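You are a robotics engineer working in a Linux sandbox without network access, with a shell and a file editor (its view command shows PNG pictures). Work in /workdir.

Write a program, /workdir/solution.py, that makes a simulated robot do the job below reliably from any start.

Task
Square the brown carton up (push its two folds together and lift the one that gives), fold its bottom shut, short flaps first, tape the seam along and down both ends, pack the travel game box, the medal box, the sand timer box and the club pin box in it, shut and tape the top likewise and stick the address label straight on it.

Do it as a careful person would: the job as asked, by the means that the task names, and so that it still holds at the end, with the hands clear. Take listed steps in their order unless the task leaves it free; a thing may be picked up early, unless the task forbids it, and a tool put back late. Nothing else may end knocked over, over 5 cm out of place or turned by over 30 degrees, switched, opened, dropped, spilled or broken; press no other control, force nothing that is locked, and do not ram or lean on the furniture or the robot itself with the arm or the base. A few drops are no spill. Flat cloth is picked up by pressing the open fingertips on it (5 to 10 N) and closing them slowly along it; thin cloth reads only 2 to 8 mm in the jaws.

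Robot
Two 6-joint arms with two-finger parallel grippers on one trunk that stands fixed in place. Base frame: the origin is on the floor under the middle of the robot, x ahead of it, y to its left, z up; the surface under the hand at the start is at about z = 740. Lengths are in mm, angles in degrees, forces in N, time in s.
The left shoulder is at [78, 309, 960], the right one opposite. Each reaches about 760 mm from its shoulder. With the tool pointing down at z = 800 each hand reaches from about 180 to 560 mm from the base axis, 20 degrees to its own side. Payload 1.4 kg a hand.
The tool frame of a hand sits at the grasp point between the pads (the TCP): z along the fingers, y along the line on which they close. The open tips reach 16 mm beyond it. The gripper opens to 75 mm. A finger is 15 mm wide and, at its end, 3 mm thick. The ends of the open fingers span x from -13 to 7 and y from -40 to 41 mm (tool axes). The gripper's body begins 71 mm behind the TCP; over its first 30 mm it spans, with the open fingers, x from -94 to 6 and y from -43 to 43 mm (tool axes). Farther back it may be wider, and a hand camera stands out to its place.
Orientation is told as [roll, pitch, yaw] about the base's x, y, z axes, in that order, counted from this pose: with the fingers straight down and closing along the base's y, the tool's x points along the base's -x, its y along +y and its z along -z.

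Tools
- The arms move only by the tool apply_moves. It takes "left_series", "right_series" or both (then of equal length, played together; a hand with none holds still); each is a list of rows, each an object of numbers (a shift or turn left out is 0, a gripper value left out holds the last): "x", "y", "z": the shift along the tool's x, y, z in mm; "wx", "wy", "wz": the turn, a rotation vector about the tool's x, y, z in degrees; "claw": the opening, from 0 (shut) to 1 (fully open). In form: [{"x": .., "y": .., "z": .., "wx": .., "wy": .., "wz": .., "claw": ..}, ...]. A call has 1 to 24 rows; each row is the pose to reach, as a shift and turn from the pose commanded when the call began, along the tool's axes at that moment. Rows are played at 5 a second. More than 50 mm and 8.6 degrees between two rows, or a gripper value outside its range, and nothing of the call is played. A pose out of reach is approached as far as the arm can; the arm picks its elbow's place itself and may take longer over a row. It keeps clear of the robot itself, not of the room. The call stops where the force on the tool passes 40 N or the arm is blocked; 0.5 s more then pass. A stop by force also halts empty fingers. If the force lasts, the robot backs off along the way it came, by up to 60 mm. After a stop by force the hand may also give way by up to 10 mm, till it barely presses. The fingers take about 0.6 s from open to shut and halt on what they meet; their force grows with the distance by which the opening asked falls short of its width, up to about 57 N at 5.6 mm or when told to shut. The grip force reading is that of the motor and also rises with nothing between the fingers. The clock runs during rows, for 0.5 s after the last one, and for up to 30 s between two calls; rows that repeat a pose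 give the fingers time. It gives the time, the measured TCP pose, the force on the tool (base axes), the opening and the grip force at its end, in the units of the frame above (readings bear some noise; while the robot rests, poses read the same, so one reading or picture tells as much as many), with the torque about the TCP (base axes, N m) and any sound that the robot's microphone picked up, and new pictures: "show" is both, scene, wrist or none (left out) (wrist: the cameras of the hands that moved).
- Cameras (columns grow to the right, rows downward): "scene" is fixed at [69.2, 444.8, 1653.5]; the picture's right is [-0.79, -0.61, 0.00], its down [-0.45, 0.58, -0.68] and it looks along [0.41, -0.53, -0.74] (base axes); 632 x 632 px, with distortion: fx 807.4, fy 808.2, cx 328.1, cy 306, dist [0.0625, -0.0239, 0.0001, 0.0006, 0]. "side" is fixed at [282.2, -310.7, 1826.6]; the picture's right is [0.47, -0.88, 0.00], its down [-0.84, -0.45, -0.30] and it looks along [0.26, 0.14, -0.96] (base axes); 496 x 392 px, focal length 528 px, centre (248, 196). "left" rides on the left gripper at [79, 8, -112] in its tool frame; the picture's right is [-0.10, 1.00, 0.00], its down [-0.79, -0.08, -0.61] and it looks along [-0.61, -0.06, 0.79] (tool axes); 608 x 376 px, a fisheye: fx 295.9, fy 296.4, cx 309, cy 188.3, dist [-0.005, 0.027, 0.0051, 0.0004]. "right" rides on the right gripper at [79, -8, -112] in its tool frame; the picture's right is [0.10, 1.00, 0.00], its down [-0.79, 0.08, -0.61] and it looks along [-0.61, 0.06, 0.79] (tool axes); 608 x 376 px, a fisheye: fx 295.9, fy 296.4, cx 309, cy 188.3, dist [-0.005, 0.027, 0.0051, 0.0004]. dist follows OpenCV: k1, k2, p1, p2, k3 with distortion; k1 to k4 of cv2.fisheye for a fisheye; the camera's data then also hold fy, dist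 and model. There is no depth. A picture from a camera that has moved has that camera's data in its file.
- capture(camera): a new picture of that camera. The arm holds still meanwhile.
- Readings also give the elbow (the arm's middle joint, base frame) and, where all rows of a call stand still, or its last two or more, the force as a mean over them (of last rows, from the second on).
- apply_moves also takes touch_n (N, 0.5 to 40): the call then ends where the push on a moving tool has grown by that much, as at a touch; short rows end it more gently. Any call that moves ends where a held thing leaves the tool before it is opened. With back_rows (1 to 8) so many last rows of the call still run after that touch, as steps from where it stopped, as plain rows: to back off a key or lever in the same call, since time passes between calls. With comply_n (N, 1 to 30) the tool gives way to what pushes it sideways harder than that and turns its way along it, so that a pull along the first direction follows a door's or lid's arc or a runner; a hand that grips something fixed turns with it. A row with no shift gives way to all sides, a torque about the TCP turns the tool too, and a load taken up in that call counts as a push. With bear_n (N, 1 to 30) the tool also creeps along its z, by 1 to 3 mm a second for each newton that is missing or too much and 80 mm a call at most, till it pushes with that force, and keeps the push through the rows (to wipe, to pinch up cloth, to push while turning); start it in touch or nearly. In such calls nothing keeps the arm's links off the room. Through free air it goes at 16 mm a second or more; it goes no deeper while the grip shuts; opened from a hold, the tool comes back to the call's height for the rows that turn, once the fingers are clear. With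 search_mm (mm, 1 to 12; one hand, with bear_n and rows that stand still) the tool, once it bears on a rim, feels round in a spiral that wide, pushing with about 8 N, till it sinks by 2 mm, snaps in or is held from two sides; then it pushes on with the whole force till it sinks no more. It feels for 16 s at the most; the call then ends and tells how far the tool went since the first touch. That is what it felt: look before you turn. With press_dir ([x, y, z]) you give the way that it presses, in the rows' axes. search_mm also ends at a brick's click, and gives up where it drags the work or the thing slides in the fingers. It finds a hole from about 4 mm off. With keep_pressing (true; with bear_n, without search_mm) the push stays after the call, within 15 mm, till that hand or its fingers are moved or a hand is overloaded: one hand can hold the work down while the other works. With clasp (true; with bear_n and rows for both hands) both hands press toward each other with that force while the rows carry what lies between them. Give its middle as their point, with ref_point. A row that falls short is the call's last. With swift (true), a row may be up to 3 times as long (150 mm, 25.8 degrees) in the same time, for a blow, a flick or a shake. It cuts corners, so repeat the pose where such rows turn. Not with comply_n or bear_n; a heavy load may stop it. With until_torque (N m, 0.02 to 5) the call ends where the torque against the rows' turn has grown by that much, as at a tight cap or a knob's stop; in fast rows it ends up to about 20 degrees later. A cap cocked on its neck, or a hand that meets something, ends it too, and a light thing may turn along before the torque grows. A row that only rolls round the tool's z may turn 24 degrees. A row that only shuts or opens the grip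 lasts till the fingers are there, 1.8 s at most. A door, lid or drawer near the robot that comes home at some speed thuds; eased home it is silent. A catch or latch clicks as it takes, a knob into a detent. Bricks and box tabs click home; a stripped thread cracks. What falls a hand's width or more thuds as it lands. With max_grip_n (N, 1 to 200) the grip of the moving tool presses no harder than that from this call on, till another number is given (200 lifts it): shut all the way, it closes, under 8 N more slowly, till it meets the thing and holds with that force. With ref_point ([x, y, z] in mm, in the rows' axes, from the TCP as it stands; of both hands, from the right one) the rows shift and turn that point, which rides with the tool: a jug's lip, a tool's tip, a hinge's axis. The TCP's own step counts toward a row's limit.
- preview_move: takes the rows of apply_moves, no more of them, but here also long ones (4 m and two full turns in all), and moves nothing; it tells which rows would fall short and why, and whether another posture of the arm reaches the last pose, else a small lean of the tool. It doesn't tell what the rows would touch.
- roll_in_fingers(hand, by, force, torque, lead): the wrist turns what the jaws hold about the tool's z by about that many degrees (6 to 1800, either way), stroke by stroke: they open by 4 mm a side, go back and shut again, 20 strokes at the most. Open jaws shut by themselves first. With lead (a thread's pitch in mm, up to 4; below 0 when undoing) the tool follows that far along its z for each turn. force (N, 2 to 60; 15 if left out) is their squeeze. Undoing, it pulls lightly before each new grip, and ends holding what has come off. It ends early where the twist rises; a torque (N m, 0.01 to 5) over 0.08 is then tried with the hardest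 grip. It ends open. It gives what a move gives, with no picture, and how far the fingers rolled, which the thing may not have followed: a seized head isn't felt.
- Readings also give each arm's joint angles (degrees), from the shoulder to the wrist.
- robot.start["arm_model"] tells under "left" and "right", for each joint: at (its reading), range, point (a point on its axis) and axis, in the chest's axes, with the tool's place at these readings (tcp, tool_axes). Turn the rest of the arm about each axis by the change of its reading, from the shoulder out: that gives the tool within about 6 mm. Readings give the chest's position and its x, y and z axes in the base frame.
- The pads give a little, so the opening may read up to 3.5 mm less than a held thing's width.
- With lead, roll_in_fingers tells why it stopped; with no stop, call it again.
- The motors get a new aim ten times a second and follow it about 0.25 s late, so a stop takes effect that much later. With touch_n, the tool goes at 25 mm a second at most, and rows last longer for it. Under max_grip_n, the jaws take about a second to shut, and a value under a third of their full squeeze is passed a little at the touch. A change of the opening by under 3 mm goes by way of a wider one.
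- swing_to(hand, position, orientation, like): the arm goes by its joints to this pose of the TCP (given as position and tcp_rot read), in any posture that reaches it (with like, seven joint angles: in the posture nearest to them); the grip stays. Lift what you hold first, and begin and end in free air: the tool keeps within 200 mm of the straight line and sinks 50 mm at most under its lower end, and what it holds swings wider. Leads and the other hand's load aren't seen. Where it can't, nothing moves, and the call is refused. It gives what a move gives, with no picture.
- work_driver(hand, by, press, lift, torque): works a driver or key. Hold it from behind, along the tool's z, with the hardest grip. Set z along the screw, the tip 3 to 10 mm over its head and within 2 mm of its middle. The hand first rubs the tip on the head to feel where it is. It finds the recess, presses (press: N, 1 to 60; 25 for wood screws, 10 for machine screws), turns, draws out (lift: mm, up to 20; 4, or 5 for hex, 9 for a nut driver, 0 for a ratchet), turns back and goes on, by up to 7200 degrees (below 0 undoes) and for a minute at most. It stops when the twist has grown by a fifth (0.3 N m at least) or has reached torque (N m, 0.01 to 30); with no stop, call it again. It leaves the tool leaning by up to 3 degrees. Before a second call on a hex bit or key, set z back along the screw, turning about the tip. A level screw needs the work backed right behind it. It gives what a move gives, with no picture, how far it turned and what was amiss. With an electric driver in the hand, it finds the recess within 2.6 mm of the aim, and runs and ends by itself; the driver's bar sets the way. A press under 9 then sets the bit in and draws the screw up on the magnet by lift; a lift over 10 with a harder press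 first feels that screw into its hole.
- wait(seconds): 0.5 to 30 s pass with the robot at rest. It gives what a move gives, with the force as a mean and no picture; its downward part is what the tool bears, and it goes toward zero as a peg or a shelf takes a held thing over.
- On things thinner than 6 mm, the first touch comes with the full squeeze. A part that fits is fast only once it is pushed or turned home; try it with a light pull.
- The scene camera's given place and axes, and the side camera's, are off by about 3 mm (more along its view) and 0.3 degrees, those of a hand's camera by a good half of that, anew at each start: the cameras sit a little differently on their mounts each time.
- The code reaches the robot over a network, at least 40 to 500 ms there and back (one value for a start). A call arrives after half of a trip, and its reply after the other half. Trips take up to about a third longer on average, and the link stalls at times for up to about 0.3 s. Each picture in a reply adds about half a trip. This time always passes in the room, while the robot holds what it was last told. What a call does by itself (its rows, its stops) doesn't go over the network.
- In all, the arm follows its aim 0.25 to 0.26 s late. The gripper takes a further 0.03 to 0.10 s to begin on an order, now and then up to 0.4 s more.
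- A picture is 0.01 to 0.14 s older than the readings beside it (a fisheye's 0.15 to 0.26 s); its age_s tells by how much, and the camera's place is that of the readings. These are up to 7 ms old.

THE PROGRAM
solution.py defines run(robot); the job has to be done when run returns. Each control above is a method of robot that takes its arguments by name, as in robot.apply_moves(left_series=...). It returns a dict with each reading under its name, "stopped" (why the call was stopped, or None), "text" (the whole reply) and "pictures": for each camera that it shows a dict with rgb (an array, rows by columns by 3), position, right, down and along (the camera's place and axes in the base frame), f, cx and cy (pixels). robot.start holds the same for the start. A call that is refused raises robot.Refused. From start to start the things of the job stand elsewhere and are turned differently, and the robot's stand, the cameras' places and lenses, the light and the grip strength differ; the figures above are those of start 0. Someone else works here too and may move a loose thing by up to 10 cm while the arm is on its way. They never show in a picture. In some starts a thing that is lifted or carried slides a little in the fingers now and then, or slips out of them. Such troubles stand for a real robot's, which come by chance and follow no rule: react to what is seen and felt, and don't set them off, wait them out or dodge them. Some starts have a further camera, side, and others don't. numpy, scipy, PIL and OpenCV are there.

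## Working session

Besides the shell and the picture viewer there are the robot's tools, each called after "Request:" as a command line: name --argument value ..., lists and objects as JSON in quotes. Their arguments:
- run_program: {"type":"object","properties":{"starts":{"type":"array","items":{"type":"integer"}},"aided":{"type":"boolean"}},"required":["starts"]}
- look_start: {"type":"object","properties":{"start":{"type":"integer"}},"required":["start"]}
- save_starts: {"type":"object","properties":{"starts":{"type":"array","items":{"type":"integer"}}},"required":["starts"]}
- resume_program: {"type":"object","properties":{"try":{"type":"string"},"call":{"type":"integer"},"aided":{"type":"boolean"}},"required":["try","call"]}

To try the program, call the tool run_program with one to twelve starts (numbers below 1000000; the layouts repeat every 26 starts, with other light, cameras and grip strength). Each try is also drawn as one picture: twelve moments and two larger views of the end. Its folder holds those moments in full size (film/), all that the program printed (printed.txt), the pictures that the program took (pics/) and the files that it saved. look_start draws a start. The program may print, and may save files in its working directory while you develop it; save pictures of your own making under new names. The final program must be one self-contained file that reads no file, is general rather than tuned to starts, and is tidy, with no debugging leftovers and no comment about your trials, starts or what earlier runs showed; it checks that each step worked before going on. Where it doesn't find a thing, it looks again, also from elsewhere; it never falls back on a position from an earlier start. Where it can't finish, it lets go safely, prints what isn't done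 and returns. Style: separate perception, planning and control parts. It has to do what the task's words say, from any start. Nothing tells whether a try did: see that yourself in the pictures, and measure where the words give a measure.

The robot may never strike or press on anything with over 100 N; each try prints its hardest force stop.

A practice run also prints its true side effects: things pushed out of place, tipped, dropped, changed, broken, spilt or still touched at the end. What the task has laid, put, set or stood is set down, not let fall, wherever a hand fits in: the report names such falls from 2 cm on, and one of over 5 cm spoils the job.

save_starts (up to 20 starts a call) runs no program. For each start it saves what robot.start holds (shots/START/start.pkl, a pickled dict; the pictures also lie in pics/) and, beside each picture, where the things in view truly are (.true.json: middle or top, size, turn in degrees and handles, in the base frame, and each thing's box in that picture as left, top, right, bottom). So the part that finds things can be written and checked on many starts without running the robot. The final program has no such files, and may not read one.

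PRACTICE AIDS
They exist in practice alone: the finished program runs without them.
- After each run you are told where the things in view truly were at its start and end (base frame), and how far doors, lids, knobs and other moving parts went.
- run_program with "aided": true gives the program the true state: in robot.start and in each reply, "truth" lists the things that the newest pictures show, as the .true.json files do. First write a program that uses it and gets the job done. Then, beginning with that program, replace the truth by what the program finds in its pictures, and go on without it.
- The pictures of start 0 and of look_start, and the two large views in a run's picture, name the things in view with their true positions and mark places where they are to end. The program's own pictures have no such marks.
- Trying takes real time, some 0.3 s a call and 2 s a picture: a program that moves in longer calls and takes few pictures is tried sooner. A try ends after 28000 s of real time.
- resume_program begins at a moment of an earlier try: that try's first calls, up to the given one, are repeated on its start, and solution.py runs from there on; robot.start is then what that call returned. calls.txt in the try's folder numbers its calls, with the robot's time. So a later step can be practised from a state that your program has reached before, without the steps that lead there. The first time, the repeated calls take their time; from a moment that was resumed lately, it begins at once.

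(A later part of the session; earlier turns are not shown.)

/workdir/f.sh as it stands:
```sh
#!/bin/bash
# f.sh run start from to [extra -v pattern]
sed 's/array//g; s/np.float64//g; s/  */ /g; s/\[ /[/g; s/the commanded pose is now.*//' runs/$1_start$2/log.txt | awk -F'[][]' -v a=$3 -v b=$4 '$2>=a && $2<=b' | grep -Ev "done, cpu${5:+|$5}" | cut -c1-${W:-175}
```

View /workdir/view/a.jpg

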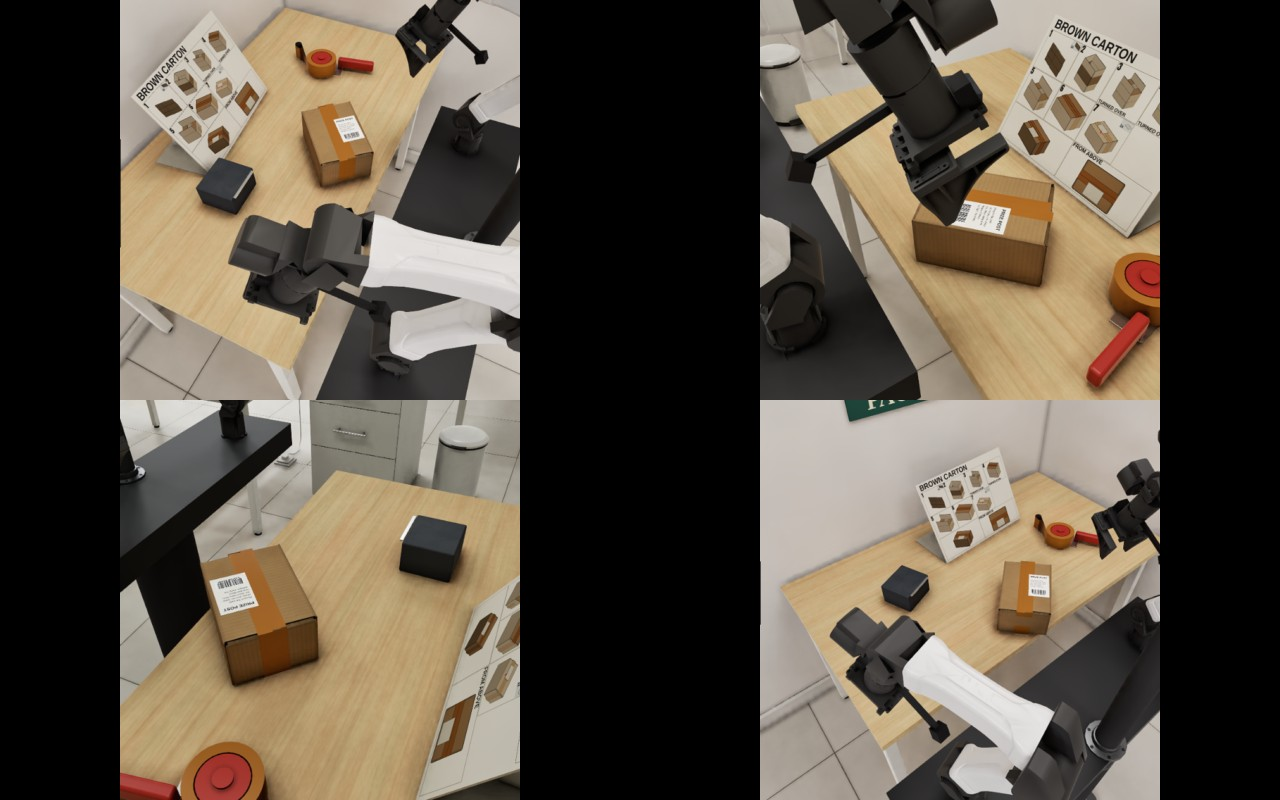

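```bash
cd /workdir; W=170 ./f.sh 063 115 352 470 "locate\|held" | sed 's/np.float64//g' | head -70
```

```text
[353] held as meant: 0.93
[353] truth [] seen (([559.4, -379.1, 1005.6]), ([0.5, -0.5, 0.2, 1. ]), ([-0.1, 0.1, 0.6]))
[358] tape (-126, -55, 0, (4.9, 0)) [-4. 3.4 3.1] [-3.6 3.8 0.3] [-0.5 0.6 1.8]
[359] TEXT ['heard: rip']
[359] tape (-126, -30, 0, (4.9, 1)) [-3.7 3.5 -0.8] [-3.4 3.8 1.1] [-0.5 0.6 1.8]
[360] TEXT ['heard: rip']
[360] tape (-124, 24, 0, (0, 1)) [-4.1 1.6 -0.6] [0.1 0.2 0.9] [-0.5 0.6 0.9]
[361] held as meant: 0.96
[361] truth [] seen (([533.7, -348.9, 1086.2]), ([0.3, -0.3, 0.2, 1. ]), ([-0.2, 0. , 0.6]))
[362] tape (-102, 16, 0) [2.1 -2. 3.8] [-0.3 -0.3 0.7] [-0.5 0.6 1.8]
[363] tape (-102, 12.5, 0, (0, -2.5)) [5. 3. 4.1] [-0.1 -0.1 -0.7] [-0.5 0.6 1.8]
[364] TEXT ['heard: rip']
[364] tape (-102, 12.5, 0, (0, -6.5)) [4.8 1.9 5.1] [0.1 0.1 -4.9] [-0.7 0.9 1.6]
[365] tape (-90, (9.42660947210527), 0, (1, -6)) [4.4 -7.6 2.5] [-0.3 0.6 -5.5] [-0.7 0.9 1.6]
[366] TEXT ['heard: rip']
[366] tape (-60, (7.93026521607153), 0, (1, -6)) [2.6 -6.5 0.9] [-0.6 0.1 -5. ] [-0.7 0.9 1.6]
[367] TEXT ['heard: rip']
[367] tape (-20, (7.3869880743272915), 0, (1, -6)) [-1.2 -0.5 0.4] [-0.2 0.6 -6.2] [-0.7 0.9 1.6]
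[368] TEXT ['heard: rip']
[368] tape (20, (7.145672139800126), 0, (1, -6)) [-2.7 -0.1 -0.5] [-0.3 0.6 -6.2] [-0.7 0.9 1.6]
[371] TEXT ['heard: rip']
[371] tape (60, (7.145672139800126), 0, (1, -6)) [3.2 -2.1 -0.5] [0.1 0.7 -6.9] [0.1 2.8 1.2]
[374] TEXT ['heard: rip']
[374] tape (80, (7.145672139800126), 0, (1, -6)) [-1.2 0.7 -1.1] [0. 0.8 -7. ] [-0.3 0.6 3.2]
[375] TEXT ['heard: rip']
[375] tape (100, (7.145672139800126), 0, (1, -6)) [-2.2 -0.1 -0.9] [-0.4 0.3 -6.1] [-0.3 0.6 3.2]
[376] tape (101, 18, 0) [-5.9 4.1 0.1] [-0.3 -0.7 1.1] [-0.4 0.6 2.2]
[377] held as meant: 1.00
[377] truth [] seen (([382.5, -188.8, 1078.5]), ([0.2, -0. , -0. , 1. ]), ([-0.1, -0.2, 0. ]))
[379] tape (104, 18, 52) [-1.9 7.5 0.9] [3.3 0.3 -1.5] [0.1 0.5 2.7]
[380] held as meant: 0.92
[380] truth [] seen (([287.5, -93.6, 1062.5]), ([0. , 0.1, 0.1, 1. ]), ([0.1, 0.1, 0. ]))
[381] tape (132, -15, 52) [-2. 1.8 0.7] [1.3 0.3 -0.3] [0.1 0.5 2.7]
[382] tape (126, -15, 52, (-4.9, 0)) [-5.2 23. -6. ] [3.2 -1.9 0.4] [-0.1 0.8 2.5]
[383] tape (126, -30, 52, (-4.9, -1)) [-9.3 19.8 -2.7] [4.9 -1.7 -1.1] [-0.1 0.8 2.5]
[384] tape (126, -45, 52, (-4.9, -1)) [-11. 17. 2.4] [6.1 -1.8 -1.8] [-0.1 0.8 2.5]
[385] tape (126, -62, 52, (-4.9, -1)) [-12.1 15.8 4.1] [6.2 -1.8 -1.7] [-0.1 0.8 2.5]
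[386] tape (126.0, -62, 45, (-4.9, 0)) [-17.7 12.6 1.2] [1.8 -2.1 0.3] [-0.1 0.8 2.5]
[387] tape (126.0, -62, 40, (-4.9, 0)) [-17.2 14.3 1.6] [2. -2.3 -0.3] [-0.1 0.8 2.5]
[388] tape (126.7, -62, 35, (-4.9, 0)) [-19.4 12.4 -5.2] [4.8 -2.3 -3.9] [-0.1 0.8 2.5]
[389] tape (128.45, -62, 30, (-4.9, 0)) [-22.2 5.5 -7.3] [5.1 -2.2 -5.2] [0.1 0.5 3.1]
[390] tape (130.2, -62, 25, (-4.9, 0)) [-22.4 2.5 -11.1] [6.8 -1.6 -7.8] [0.1 0.5 3.1]
[391] tape (131.95, -62, 20, (-4.9, 0)) [-27.2 4.3 -11.8] [4. -1.9 -5.6] [0.1 0.5 3.1]
[392] tape (133.7, -62, 15, (-4.9, 0)) [-26.7 2.1 -15.9] [5.3 -1.2 -7.7] [0.1 0.5 3.1]
[393] tape (135.45, -62, 10, (-4.9, 0)) [-25.5 5.6 -21.1] [5. -1.2 -7.6] [0.1 0.5 3.1]
[393] TROUBLE tape:2797 > lay_tape:2857 the tape does not cut
[397] TEXT ['heard: snap']
[399] held as meant: 0.93
[399] truth [] seen (([494.3, -516.6, 811.3]), ([0.3, -0.7, -0.4, 1. ]), ([-0.4, -0.6, 0.1]))
[404] put miss [0.7 1. 1.8]
[413] locate 1.3 [427.8 -236.1 865.5] -42.5 support 0.71/264 tint 0.98 {'skew': 88, 'near': 87, 'right': 90, 'far': 85, 'left': 90}
[413] locate 1.15 [427.8 -236. 865.5] -42.5 support 0.75/278 tint 0.98 {'skew': 88, 'near': 88, 'right': 90, 'far': 87, 'left': 90}
[413] locate 1.15 [428.3 -236.5 865.5] -42.4 support 0.70/248 tint 0.98 {'skew': 87, 'near': 87, 'right': 89, 'far': 91, 'left': 87}
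[413] locate 1.15 [427.9 -236.1 865.5] -42.5 support 0.83/310 tint 0.98 {'skew': 88, 'near': 89, 'right': 90, 'far': 86, 'left': 90}
[413] truth [434. -235. 866.] -42.0 fbf90 ftf0 kbf90 kw92 lbf98 ltf0 lw88 rbf98 rw88
[413] learnt [426.7 -235.2 865.5] -42.5 0.67 [88, 89, 90, 85, 90]
[420] locate 1.3 [426.6 -234.1 865.5] -42.6 support 0.74/189 tint 0.95 {'skew': 87, 'near': 91, 'right': 89, 'far': 89, 'left': 90}
[420] truth [434. -235. 866.] -42.0 fbf90 kbf90 kw92 lbf98 ltf0 lw88 rbf98 rtf0 rw88
[420] learnt [426.6 -234.1 865.5] -42.6 0.73 []
[428] locate 1.3 [411.2 -224.6 865.5] -48.2 support 0.65/162 tint 0.95 {'skew': 88, 'near': 90, 'right': 86, 'far': 90, 'left': 90}
[428] locate 1.3 [411.2 -224.6 865.5] -48.2 support 0.65/163 tint 0.95 {'skew': 87, 'near': 90, 'right': 86, 'far': 90, 'left': 90}
[428] locate 1.3 [411.4 -224.9 865.5] -48.2 support 0.65/164 tint 0.95 {'skew': 87, 'near': 89, 'right': 86, 'far': 90, 'left': 90}
[428] locate 1.0 [411. -224.5 865.5] -48.2 support 0.65/159 tint 0.95 {'skew': 88, 'near': 90, 'right': 87, 'far': 90, 'left': 90}
[428] locate 1.0 [410.7 -224.2 865.5] -48.2 support 0.70/174 tint 0.95 {'skew': 87, 'near': 90, 'right': 87, 'far': 89, 'left': 90}
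[428] locate 1.0 [411.4 -224.9 865.5] -48.2 support 0.65/164 tint 0.95 {'skew': 87, 'near': 89, 'right': 86, 'far': 90, 'left': 90}
[428] truth [417. -225. 866.] -48.0 fbf90 kbf90 kw92 lbf98 ltf0 lw88 rbf98 rtf0 rw88
[428] learnt [410.1 -223.8 865.5] -48.2 0.69 []
[434] locate 1.3 [410.7 -225.5 865.5] -48.2 support 0.67/221 tint 1.00 {'skew': 89, 'near': 91, 'right': 85, 'far': 90, 'left': 85}
[434] locate 1.0 [410.7 -225.5 865.5] -48.2 support 0.67/221 tint 1.00 {'skew': 89, 'near': 91, 'right': 85, 'far': 90, 'left': 85}
[434] truth [417. -225. 866.] -48.0 fbf90 ftf0 kbf90 kw92 lbf98 ltf0 lw88 rbf98 rw88
```

```bash
cd /workdir; W=190 ./f.sh 063 116 318 372 "locate\|tape (" | head -30; W=190 ./f.sh 063 116 770 815 "locate\|fold \|crease" | head -30
```

```text
[773] locate 1.3 [407.6 -221. 794. ] -46.2 support 0.88/231 tint 0.89 {'skew': 93, 'right': 54, 'left': 96}
[773] truth [406.5 -220. 792. ] -46.0 fbf90 ftf0 kbf90 ktf-1 kw93 ltf94 lw87 rbf90 rtf56 rw87
[773] learnt [408. -221.9 794. ] -46.2 0.91 []
[778] crease 25 [2.1 -3.2 1.6] [0.1 -0. -1. ]
[779] crease 0 [4.3 -3.8 2.6] [0.3 -0.4 -2.3]
[780] crease -20 [1.4 -0.2 -15.1] [1.1 -1. -11.3]
[781] crease -36.0 [-4.6 6.5 -27.5] [1.6 -1. -18.3]
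[785] pinch [-21.3 20.2 -21.5] [0.2 1.7 -14. ] 15.0
[786] [423.5 -237. 826.5] -45.0 fbf90 ftf0 kbf90 ktf-1 kw93 ltf93 rbf90 rtf125 rw87
[794] locate 1.3 [408.4 -222.1 794. ] -46.5 support 0.94/242 tint 0.95 {'skew': 93, 'right': 75, 'left': 95}
[794] truth [405.5 -220. 792. ] -46.0 fbf90 ftf0 kbf90 ktf-1 kw93 lbf90 ltf93 lw87 rtf76 rw87
[794] learnt [408.3 -222.3 794. ] -46.5 0.94 [95, 75]
[794] TROUBLE fold_short_flaps:2758 a short flap does not stay down
[803] locate 1.3 [407.7 -222.3 794. ] -46.5 support 0.92/242 tint 0.93 {'skew': 93, 'right': 74, 'left': 94, 'near': 1, 'far': -1}
[803] truth [405.5 -220. 792. ] -46.0 fbf90 ftf0 kbf90 ktf-1 kw93 lbf90 ltf93 lw87 rtf76 rw87
[803] learnt [407.3 -222.3 794. ] -46.7 0.91 [1, 74, 0, 94]
[806] locate 1.3 [406.5 -224.3 794. ] -46.8 support 0.89/167 tint 0.95 {'skew': 93, 'right': 76, 'left': 93}
[806] truth [405.5 -220. 792. ] -46.0 ftf0 kbf90 ktf-1 kw93 ltf93 lw87 rbf90 rtf76 rw87
[806] learnt [406.8 -225.1 794. ] -47.1 0.86 []
[808] crease 25 [2. -0.6 9.1] [-0.3 0.4 1.3]
[809] crease 0 [3.8 -2.5 5.7] [0.1 -0.1 -0.8]
[810] crease -20 [0.3 -0.6 1.4] [-0. -0.1 -1.4]
[811] crease -36.0 [0.7 -1. 0.4] [-0.2 -0.1 -0.2]
[815] pinch [9.6 -6. -7.2] [1.2 -1.4 0. ] 24.2grep: Unmatched ( or \(
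```

```bash
cd /workdir; cat f.sh; grep -v "locate\|held\|heard" runs/063_start115/log.txt | awk -F'[][]' '$2>=316 && $2<=353' | sed 's/array//g; s/  */ /g' | cut -c1-170; grep -v "locate\|held\|heard" runs/063_start115/log.txt | awk -F'[][]' '$2>=434 && $2<=500' | sed 's/array//g; s/np.float64//g; s/  */ /g' | cut -c1-150; sed -n '/^class Holding/,$p' p/e_strokes.py
```

```text
#!/bin/bash
# f.sh run start from to [extra -v pattern]
sed 's/array//g; s/np.float64//g; s/  */ /g; s/\[ /[/g; s/the commanded pose is now.*//' runs/$1_start$2/log.txt | awk -F'[][]' -v a=$3 -v b=$4 '$2>=a && $2<=b' | grep -Ev "done, cpu${5:+|$5}" | cut -c1-${W:-175}
[317] put miss [ 2.3 -1.3 -3.1]
[322] truth []
[322] learnt [ 498.8 -517.2 769. ] 48.9 0.76 []
[328] truth [ 419. -223.5 866. ] -47.0 fbf53 ftf1 kbf52 kw93 lbf98 ltf0 lw87 rbf98 rw87
[328] learnt [ 412.8 -222.7 865.5] -47.2 0.89 []
[335] hold [-1.3 0. -0.1] [ 1.5 -1.6 -12.1]
[338] truth [ 419. -223.5 866. ] -47.0 fbf90 ftf1 kbf90 ktf2 kw93 lbf98 ltf0 lw87 rbf98
[341] truth []
[346] pick first miss [-2.8 1.9 -4.3]
[347] pick miss [-2.7 3. 0.1]
[348] width 21.9 22.0
[350] truth [] seen (([ 494.4, -514. , 812.5]), ([ 1.4, -0.7, -1.8, 1. ]), ([-0.7, -2.4, 1.2]))
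[350] aside [-0. -0.8 -0.6] -20.0 0 ('left', 5, 16, 14)
[353] truth [] seen (([ 559.4, -379.1, 1005.6]), ([ 0.5, -0.5, 0.2, 1. ]), ([-0.1, 0.1, 0.6]))
[434] truth [ 417. -225. 866.] -48.0 fbf90 ftf0 kbf90 kw92 lbf98 ltf0 lw88 rbf98 rw88
[434] learnt [ 411.8 -226.8 865.5] -48.2 0.67 []
[443] hold [ 2.7 -1.3 1.8] [ 3. -2.8 -13. ]
[446] truth [ 423.5 -237.5 866. ] -47.0 fbf90 ftf1 kbf90 ktf0 kw92 lbf98 ltf0 lw88 rbf98
[449] truth []
[454] pick first miss [-0.5 2.1 -5.2]
[455] pick miss [-1.9 2.5 -4.4]
[456] width 21.9 22.0
[458] truth [] seen (([ 496.7, -516.4, 818.5]), ([ 1.2, -0.6, -1.5, 1. ]), ([-0.1, -0.9, 1.5]))
[458] aside [ 0.2 -0.7 -0.6] -20.0 0 ('left', 5, 29, 13)
[461] truth [] seen (([ 566.8, -399.3, 1002.3]), ([ 1.1, -0.5, -0.5, 1. ]), ([-0. , 0.5, 0.6]))
[464] tape (-126, -55, 0, (4.9, 0)) [-2. 3.4 -0.7] [-3.1 3.9 -0.5] [ 2.5 -1. 2.1]
[465] tape (-126, -30, 0, (4.9, 1)) [-0.9 3.6 -1.4] [-2.9 4. 1. ] [ 2.5 -1. 2.1]
[466] tape (-124, 24, 0, (0, 1)) [-4.1 0.9 -1.5] [0.3 0.2 0.5] [ 2.5 -1. 2.1]
[467] truth [] seen (([ 537.9, -364.5, 1086.9]), ([ 0.8, -0.2, -0.5, 1. ]), ([-0.2, 0.2, 0.3]))
[468] tape (-102, 16, 0) [ 1.2 -0. 2.2] [-0. -0.1 0.5] [ 2.5 -1. 2.1]
[469] tape (-102, 12.5, 0, (0, -2.5)) [3.8 3.7 3.9] [ 0.2 0.3 -1.5] [ 2.5 -1. 2.1]
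[470] tape (-102, 12.5, 0, (0, -6.5)) [4. 2.4 5.3] [ 0.3 0.3 -5.3] [ 2.5 -1. 2.1]
[471] tape (-90, (9.32299839216389), 0, (1, -6)) [ 4.1 -9.1 1.7] [-0.4 0.5 -5.3] [ 2.5 -1. 2.1]
[472] tape (-60, (8.303445352399923), 0, (1, -6)) [ 1.7 -5.5 1.3] [-0.3 0.5 -5.8] [ 2.5 -1. 2.1]
[473] tape (-20, (7.529912407085977), 0, (1, -6)) [ 0.8 -3.9 -0.3] [-0.3 0.3 -5.5] [ 2.5 -1. 2.1]
[474] tape (20, (7.6889910612615955), 0, (1, -6)) [-1.7 1. -0. ] [-0.1 0.8 -6.5] [ 2.2 -1.2 2.1]
[477] tape (60, (7.6889910612615955), 0, (1, -6)) [ 2.8 -1.2 -0.6] [ 0.4 1. -7.4] [ 1.2 5. -1.6]
[480] tape (80, (7.6889910612615955), 0, (1, -6)) [-3.5 1.7 -0.5] [ 0. 0.9 -7. ] [-0.6 2.1 4.2]
[481] tape (100, (7.6889910612615955), 0, (1, -6)) [ 0.5 -1.2 -0.9] [-0.3 0.4 -6.2] [-0.4 2.2 4.1]
[482] tape (101, 18, 0) [-4.5 5.4 0.8] [ 0.5 0.3 -0.6] [-0.4 2.2 4.1]
[483] truth [] seen (([ 387.5, -204.2, 1077.8]), ([ 0.3, -0. , 0.2, 1. ]), ([0. , 0.2, 0.1]))
[485] tape (104, 18, 52) [-2.3 6.1 1.5] [ 3.2 0.4 -0.9] [-0.1 2. 4.7]
[486] truth [] seen (([ 295. , -105.4, 1062.3]), ([ 0.3, 0.3, -0.3, 1. ]), ([-0. , -0.2, -0. ]))
[487] tape (132, -15, 52) [-2.5 0.7 -1.4] [ 2.2 0.3 -0.9] [-0.2 2. 3.7]
[488] tape (126, -15, 52, (-4.9, 0)) [-3.1 22.6 -6.6] [ 6.8 -1.5 -0.4] [-0.2 2. 3.7]
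[489] tape (126, -30, 52, (-4.9, -1)) [-9.6 15.5 -1. ] [ 4.6 -2.2 -1.3] [-0.2 2. 3.7]
[490] tape (126, -45, 52, (-4.9, -1)) [-10.3 14.5 3.3] [ 3.7 -2.1 -0.6] [-0.2 2. 3.7]
[491] tape (126, -62, 52, (-4.9, -1)) [-11.1 13.7 3.2] [ 4. -2. -0.6] [-0.4 2.3 3.5]
[492] tape (126.0, -62, 45, (-4.9, 0)) [-15.3 11.6 0.2] [ 3.3 -2.6 -1.1] [-0.2 2. 3.7]
[493] tape (126.0, -62, 40, (-4.9, 0)) [-15.1 12.7 1. ] [ 2.6 -2.7 -1. ] [-0.4 2.3 3.5]
[498] truth [ 429. -244.5 866. ] -45.0 fbf90 kbf90 ktf0 kw92 lbf98 ltf0 lw88 rbf97
[498] learnt [ 423.4 -245.9 865.5] -45.3 0.72 []
[500] done, cpu 35 wall 1877 {'apply_moves': [373, 1381.4], 'capture': [118, 277.5], 'wait': [9, 127.0]}
[500] == 6 put the tape gun down t=938
class Holding:
    """The left hand keeps the lid down and the carton in its place for taping."""

    OPENING, FORCE = 60.0, 10.3

    def __init__(self, carton, boxes):
        tilt, flip = grid(range(30, 66, 5), (-1, 1))
        R = axes(mix(-Z, carton.T[:3, 0], tilt), y=np.multiply.outer(flip, carton.T[:3, 1]))
        stages = [(self.across(carton, up, R=R), boxes + carton.folded(WALLS, 90).boxes()) for up in (0, 70)]
        self.R = R[choose("left", stages, np.abs(tilt - 47) / 2, self.OPENING).index]

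    def across(self, carton, up=0.0, force=0.0, R=None):
        """A fingertip on each long flap, near the end at which the tape arrives last."""
        return touch(lid_point(carton, -75, 0, up), self.R if R is None else R, -Z, force)

    def plan_aside(self, carton, boxes, gun_arm):
        R = ORIENTATIONS[(slant(ORIENTATIONS, -Z) > 25) & (slant(ORIENTATIONS, -Z) < 81)]
        index, *spots = grid(range(len(R)), (-50, -20, 10), (56,))
        R = R[index.astype(int)]
        stages = [(self.aside(carton, up, style=(R, *spots)), boxes + carton.folded(WALLS, 90).boxes()) for up in (0, 25)]
        q = joint_angles("left", stages[0][0].T)
        crowding, usable = np.zeros(len(q)), joint_margin(q) > MARGIN_NEEDED          # the robot keeps its arms well apart
        crowding[usable] = np.maximum(0, 70 - room_to_balls(Posture("left", q[usable]).balls(), gun_arm[::3]))
        cost = slant(R, -Z) / 10 + np.abs(spots[0] + 20) / 10 + crowding
        i = choose("left", stages, cost, other_arm=[gun_arm], needed=3).index
        #D log("   aside", R[i][:, 2], spots[0][i], round(crowding[i]), LAST[-1])
        self.style = R[i], *[spot[i] for spot in spots]

    def aside(self, carton, up=0.0, force=0.0, style=None):
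        """The shut fingertips on the far flap, beside the tape's way."""
        R, along, across = style or self.style
        return touch(lid_point(carton, along, across, up), R, -Z, force)


def roller_aim(carton, grasp, along, up, lean, force=(0.0, 0.0)):
    """The aim that puts the roller of the held gun over the seam. Along and force are counted toward the left.

    With no lean the gun hangs straight down; with a lean its handle is ahead of the roller.
    """
    way = -carton.T[:3, 0]
    x, y = -mix(Z, way, lean), mix(-way, Z, lean)
    R = np.column_stack([x, y, np.cross(x, y)]) @ grasp[:3, :3]
    return reach(lid_point(carton, -along, 0, up), R, apply(inv(grasp), Gun.ROLLER), force[0] * way + force[1] * Z)
```

```bash
cd /workdir; grep -v "locate\|heard\| tape (" runs/063_start116/log.txt | awk -F'[][]' '$2>=318 && $2<=378' | sed 's/array//g; s/  */ /g' | cut -c1-190
```

```text
[320] truth [ 406.5 -219.5 866. ] -49.0 fbf52 ftf1 kbf51 kw93 lbf97 ltf0 lw87 rbf96 rw87
[320] learnt [ 410.7 -221.7 865.5] -49.9 0.90 []
[329] hold [-0.5 -0.7 -0.7] [-0.1 -0. -9.6]
[332] truth [ 406.5 -219.5 866. ] -49.0 fbf90 ftf1 kbf89 ktf1 kw93 lbf97 ltf0 lw87 rbf96
[335] truth []
[338] TROUBLE tape:2795 > pick:2412 > settle:2179 > servo:2169 > move:2159 > play:2109 > commands:2094 a pose is out of the right arm's reach
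[347] truth [ 407.5 -219. 866. ] -51.0 fbf53 ftf1 kbf52 ktf1 kw93 lbf97 ltf0 lw87 rbf96 rtf0 rw87
[347] learnt [ 410.1 -219.2 865.5] -51.0 0.89 [88, 51, 90, 52, 92]
[350] truth []
[350] learnt [ 559.2 -600.3 769. ] 32.0 0.86 []
[353] pick miss [-0. 0.2 -2.5]
[354] width 22.0 22.0
[357] held as meant: 0.71
[357] held: turn 0 shift 0.0,0.0 support 0.71
[357] truth [] seen (([ 468.8, -594.2, 809.3]), ([-0.2, 0.1, 0.2, 1. ]), ([ 0., 0., -0.]))
[361] put miss [ 4.3 0.2 -0.4]
[366] truth []
[366] learnt [ 467.2 -594. 769. ] 34.8 0.84 []
[371] truth [ 407.5 -219. 866. ] -51.0 fbf53 ftf1 kbf52 kw93 lbf97 ltf0 lw87 rbf96 rw87
[371] learnt [ 410.2 -219.6 865.5] -51.3 0.94 []
```

```bash
cd /workdir; ls; wc -l p/*.py; cat b.sh; diff -r p p_063 && echo same
```

```text
D.out
D.sh
L.sh
b.sh
ba.py
c.py
cache44.pkl
cal_corr.pkl
cal_study.pkl
d0.txt
d1.txt
dry.log
dry.py
e1.py
ed.py
ed1.py
ed2.py
ed3.py
ed4.py
exp
f.sh
fit0.py
fit1.py
flapres0.pkl
flapres1.pkl
flapset.pkl
kin0.py
l.sh
layouts.pkl
mk.sh
mont.py
o0.txt
o1.txt
p
p_055
p_056
p_057
p_058
p_063
pics
pu.py
runs
shots
solution.py
src
start0
sub.py
t1.py
t10.py
t11.py
t12.py
t13.py
t14.py
t15.py
t16.py
t2.py
t21.py
t3.py
t4.py
t5.py
t6.py
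t7.py
t8.py
t9.py
t_a.py
t_b.py
t_blk.py
t_blk2.py
t_c1.py
t_cal.py
t_cal2.py
t_cal3.py
t_cal4.py
t_cal5.py
t_cl.py
t_cz.py
t_cz2.py
t_f.py
t_far.py
t_far2.py
t_fl0.py
t_fl1.py
t_fl2.py
t_fl3.py
t_g.py
t_h.py
t_h2.py
t_lab.py
t_lay.py
t_lay2.py
t_map.py
t_p1.py
t_p2.py
t_p3.py
t_pk.py
t_plan.py
t_s.py
t_s2.py
t_s3.py
t_s4.py
t_sq.py
t_sq2.py
t_st.py
t_v.py
t_w.py
util.py
v.py
view
zones24.pkl
zones5.pkl
zones7.pkl
zones8.pkl
zones9.pkl
   300 p/a_geometry.py
   263 p/b_things.py
   659 p/c_perception.py
    69 p/d_planning.py
   383 p/e_strokes.py
   330 p/f_placing.py
   229 p/m_control.py
   268 p/x_job.py
   523 p/y_steps.py
    78 p/z_dev.py
  3102 total
#!/bin/bash
# b.sh ; env STOP (last step), STEPS (count), V, R (retry), P (patch file)
cd /workdir
{ cat p/[a-y]_*.py | sed 's/^\( *\)#D /\1/'; echo "STOP, STEPS, VERBOSE, RETRY = ${STOP:-None}, ${STEPS:-None}, ${V:-1}, ${R:-1}"; cat p/z_dev.py; [ -n "$P" ] && cat $P; } > solution.py
python3 -c "import ast;ast.parse(open('/workdir/solution.py').read())" && echo built
same
```

```bash
cd /workdir; grep -n "def \|^class " p/y_steps.py p/x_job.py; cat p/z_dev.py
```

```text
p/y_steps.py:7:class Job(Workplace):
p/y_steps.py:8:    def __init__(self, robot):
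p/y_steps.py:14:    def flap(self, wall):
p/y_steps.py:17:    def lay_out(self):
p/y_steps.py:33:    def slide(self, goal):
p/y_steps.py:47:    def drag(self, goal, walls):
p/y_steps.py:70:    def draw(self, goal):
p/y_steps.py:79:    def bring(self, goal, within=40.0):
p/y_steps.py:87:    def square(self):
p/y_steps.py:98:        def aims(skew, share=1.0, back=(0.0, 0.0), up=0.0):
p/y_steps.py:103:        def through(stages, **options):
p/y_steps.py:146:    def roll(self):
p/y_steps.py:167:    def turn(self, rolls):
p/y_steps.py:175:    def true_up(self):
p/y_steps.py:188:    def fold(self, walls):
p/y_steps.py:208:    def push_flap(self, plan, pusher, floppy):
p/y_steps.py:231:    def crease(self, wall):
p/y_steps.py:249:    def fold_short_flaps(self):
p/y_steps.py:259:    def right_gun(self):
p/y_steps.py:268:    def ready_gun(self):
p/y_steps.py:276:    def tape(self):
p/y_steps.py:303:    def lay_tape(self, plan, carton):
p/y_steps.py:307:        def roller(*place):
p/y_steps.py:310:        def stroke(*places, **options):
p/y_steps.py:363:    def put_gun_down(self):
p/y_steps.py:369:    def pack(self, name):
p/y_steps.py:394:    def return_gun(self):
p/y_steps.py:404:    def take_label(self):
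p/y_steps.py:426:    def lay_label(self):
p/y_steps.py:438:    def press_label(self):
p/y_steps.py:456:    def dab(self, plan, carton, along, across, lift=True):
p/y_steps.py:460:    def finish(self):
p/y_steps.py:464:    def recover(self):
p/y_steps.py:479:    def attempt(self, step):
p/y_steps.py:490:    def let_go(self):
p/y_steps.py:499:    def steps(self):
p/y_steps.py:500:        def shut(end):
p/y_steps.py:513:def run(robot):
p/x_job.py:15:def flaps(walls, values=ANY_FLAP):
p/x_job.py:19:class Workplace:
p/x_job.py:22:    def __init__(self, robot):
p/x_job.py:32:    def carton(self):
p/x_job.py:35:    def screens(self, *without):
p/x_job.py:40:    def boxes(self, *without):
p/x_job.py:43:    def look_around(self, offset):
p/x_job.py:45:        def visit(hand, q):
p/x_job.py:58:    def survey(self):
p/x_job.py:75:    def watch(self, target, hands=HANDS, aside=30.0, span=330.0, clear_of=NOTHING):
p/x_job.py:83:    def withdraw(self, hand):
p/x_job.py:87:    def observe(self, name, loose=None, cameras=("scene", *HANDS)):
p/x_job.py:102:    def search(self, name, loose=None):
p/x_job.py:121:    def back_off(self):
p/x_job.py:139:    def place_hands(self, aims, openings):
p/x_job.py:141:        def blocked(hand):
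p/x_job.py:146:        def make_way(hand):
p/x_job.py:161:    def approach(self, name, aims, openings, loose=None, cameras=None):
p/x_job.py:167:    def seen_by(self, hand, name):
p/x_job.py:172:    def pick(self, name, hand, grasp, width, seize=None):
p/x_job.py:194:    def hold(self, hand, held):
p/x_job.py:199:    def check_held(self, hand):
p/x_job.py:207:    def check_grasp(self, hand):
p/x_job.py:216:    def put(self, hand, path, spare=20.0, into=None):
p/x_job.py:245:    def carry(self, name, transfer, **options):
p/x_job.py:249:    def shift(self, name, transfer):
p/x_job.py:256:    def put_back(self, hand):
p/x_job.py:261:    def clear(self, zones):


# ---- DEV ----
import sys, builtins, pickle, glob, os, time, traceback
np.set_printoptions(precision=1, suppress=True, linewidth=200)
_LOG = open("log.txt", "a")
def log(*a): builtins.print(f"[{Spy.n}]", *a, file=_LOG, flush=True)
class Spy:
    troubles = 0; wall = {}; began = time.time(); n = 0; truth = {}; fresh = []; now = 0
    def __init__(self, robot): self.robot, self.start, self.Refused = robot, robot.start, robot.Refused
    def __getattr__(self, name):
        def call(**k):
            t0 = time.time(); r = getattr(self.robot, name)(**k); w = Spy.wall.setdefault(name, [0, 0]); w[0] += 1; w[1] = round(w[1] + time.time() - t0, 1); Spy.n += 1; Spy.now = r.get("time", Spy.now)
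            for t in r.get("truth") or []: Spy.truth[t["name"]] = t; Spy.fresh.append(t["name"])
            extra = [l for l in r["text"].split("\n") if l and not l.startswith(("stops so", "time", "left_", "right_", "chest", "left joints", "right joints", "taken"))]
            if extra and name != "capture": log("TEXT", extra)
            return r
        return call
_look = Arms.look
def truth_of(name):
    T = Spy.truth; f = lambda t: f"{t['centre']} {t.get('yaw')}"
    if name == "carton":
        walls = [T[k]["centre"] for k in ("brown carton", "brown carton back wall") if k in T]
        now = {"".join(w[0] if w != "back" else "k" for w in k.split()[2:]): round(t["now"]) for k, t in T.items() if "now" in t and "carton" in k}
        return f"{np.mean(walls, 0) if len(walls) == 2 else walls} {T.get('brown carton', {}).get('yaw')} " + " ".join(f"{k}{v}" for k, v in sorted(now.items()))
    return [f(t) for k, t in T.items() if k == name]
def _spy_look(self, *cameras, **k):
    Spy.truth = {}
    n = Spy.n; views = _look(self, *cameras, **k)
    with open("views.pkl", "ab") as f:
        for i, v in enumerate(views):
            pickle.dump(dict(n=n + i + 1, first=n + 1, camera=v.camera, joints=v.joints, shapes=v.shapes, errors=(self.calibration.errors.copy(), self.calibration.firmness.astype(np.float32)), truth=dict(Spy.truth)), f)
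    return views
Arms.look = _spy_look
_travel = Arms.travel
def _spy_travel(self, hand, *a, **k):
    _travel(self, hand, *a, **k)
    if VERBOSE > 1 or norm(self.miss(hand)) > 7: log("travel", hand, "miss", self.miss(hand), f"{angle_between(self.aim[hand].T, self.tool(hand)):.1f}")
Arms.travel = _spy_travel
def _pack(o):
    if isinstance(o, (Thing, Calibration, Labelling)): return ("@obj", type(o).__name__, _pack(o.__dict__))
    if isinstance(o, tuple) and hasattr(o, "_fields"): return ("@nt", type(o).__name__, _pack(list(o)))
    if isinstance(o, dict): return {k: _pack(v) for k, v in o.items() if k != "pictures"}
    if isinstance(o, (list, tuple)): return type(o)(_pack(v) for v in o)
    return o
def _unpack(o):
    if isinstance(o, tuple) and o and isinstance(o[0], str) and o[0] == "@obj":
        t = object.__new__(globals()[o[1]]); t.__dict__.update(_unpack(o[2])); return t
    if isinstance(o, tuple) and o and isinstance(o[0], str) and o[0] == "@nt": return globals()[o[1]](*_unpack(o[2]))
    if isinstance(o, dict): return {k: _unpack(v) for k, v in o.items()}
    if isinstance(o, (list, tuple)): return type(o)(_unpack(v) for v in o)
    return o
def run(robot):
    spy = Spy(robot); job = Job(spy); first = 0; saved = {}
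    if robot.start["time"] > 1:
        key = (round(robot.start["time"], 1), *np.round(robot.start["left_joint angles"]))
        best = None
        for f in sorted(glob.glob("/workdir/runs/*/steps.pkl"))[::-1]:
            try: saved = pickle.load(open(f, "rb"))
            except Exception: continue
            for n, v in saved.items():
                r = v[2].get("reading", {}) if len(v) == 3 else {}
                if "time" in r:
                    d = abs(r["time"] - robot.start["time"]) * 0.02 + sum(np.abs(np.subtract(r[h + "_joint angles"], robot.start[h + "_joint angles"])).max() for h in HANDS)
                    if best is None or d < best[0]: best = d, f, n, saved
            if best and best[0] < 0.01: break
        d, f, n, saved = best; log("resumed", f, n, round(d, 2))
        saved = {k: v for k, v in saved.items() if k <= n}
        first, state, arms = _unpack(saved[n]); Spy.n = n; Spy.now = robot.start["time"]
        job.__dict__.update(state); job.arms.__dict__.update(arms); job.arms.calibration = job.calibration
    for i, (name, step) in list(enumerate(job.steps()))[first:first + STEPS if STEPS else STOP]:
        t0 = time.process_time(); log("==", i, name, f"t={Spy.now:.0f}")
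        try: job.attempt(step) if hasattr(job, "attempt") else step()
        except Exception:
            log("FAILED", " > ".join(f"{f.name}:{f.lineno}" for f in traceback.extract_tb(sys.exc_info()[2])[1:]), repr(sys.exc_info()[1])); builtins.print("FAILED", name); return
        saved[Spy.n] = _pack((i + 1, {k: v for k, v in job.__dict__.items() if k != "arms"}, {k: v for k, v in job.arms.__dict__.items() if k not in ("robot", "calibration")}))
        pickle.dump(saved, open("steps.pkl", "wb")); log(f"   done, cpu {time.process_time() - t0:.0f} wall {time.time() - Spy.began:.0f}", Spy.wall)
    builtins.print("all done", Spy.n, Spy.now)
```

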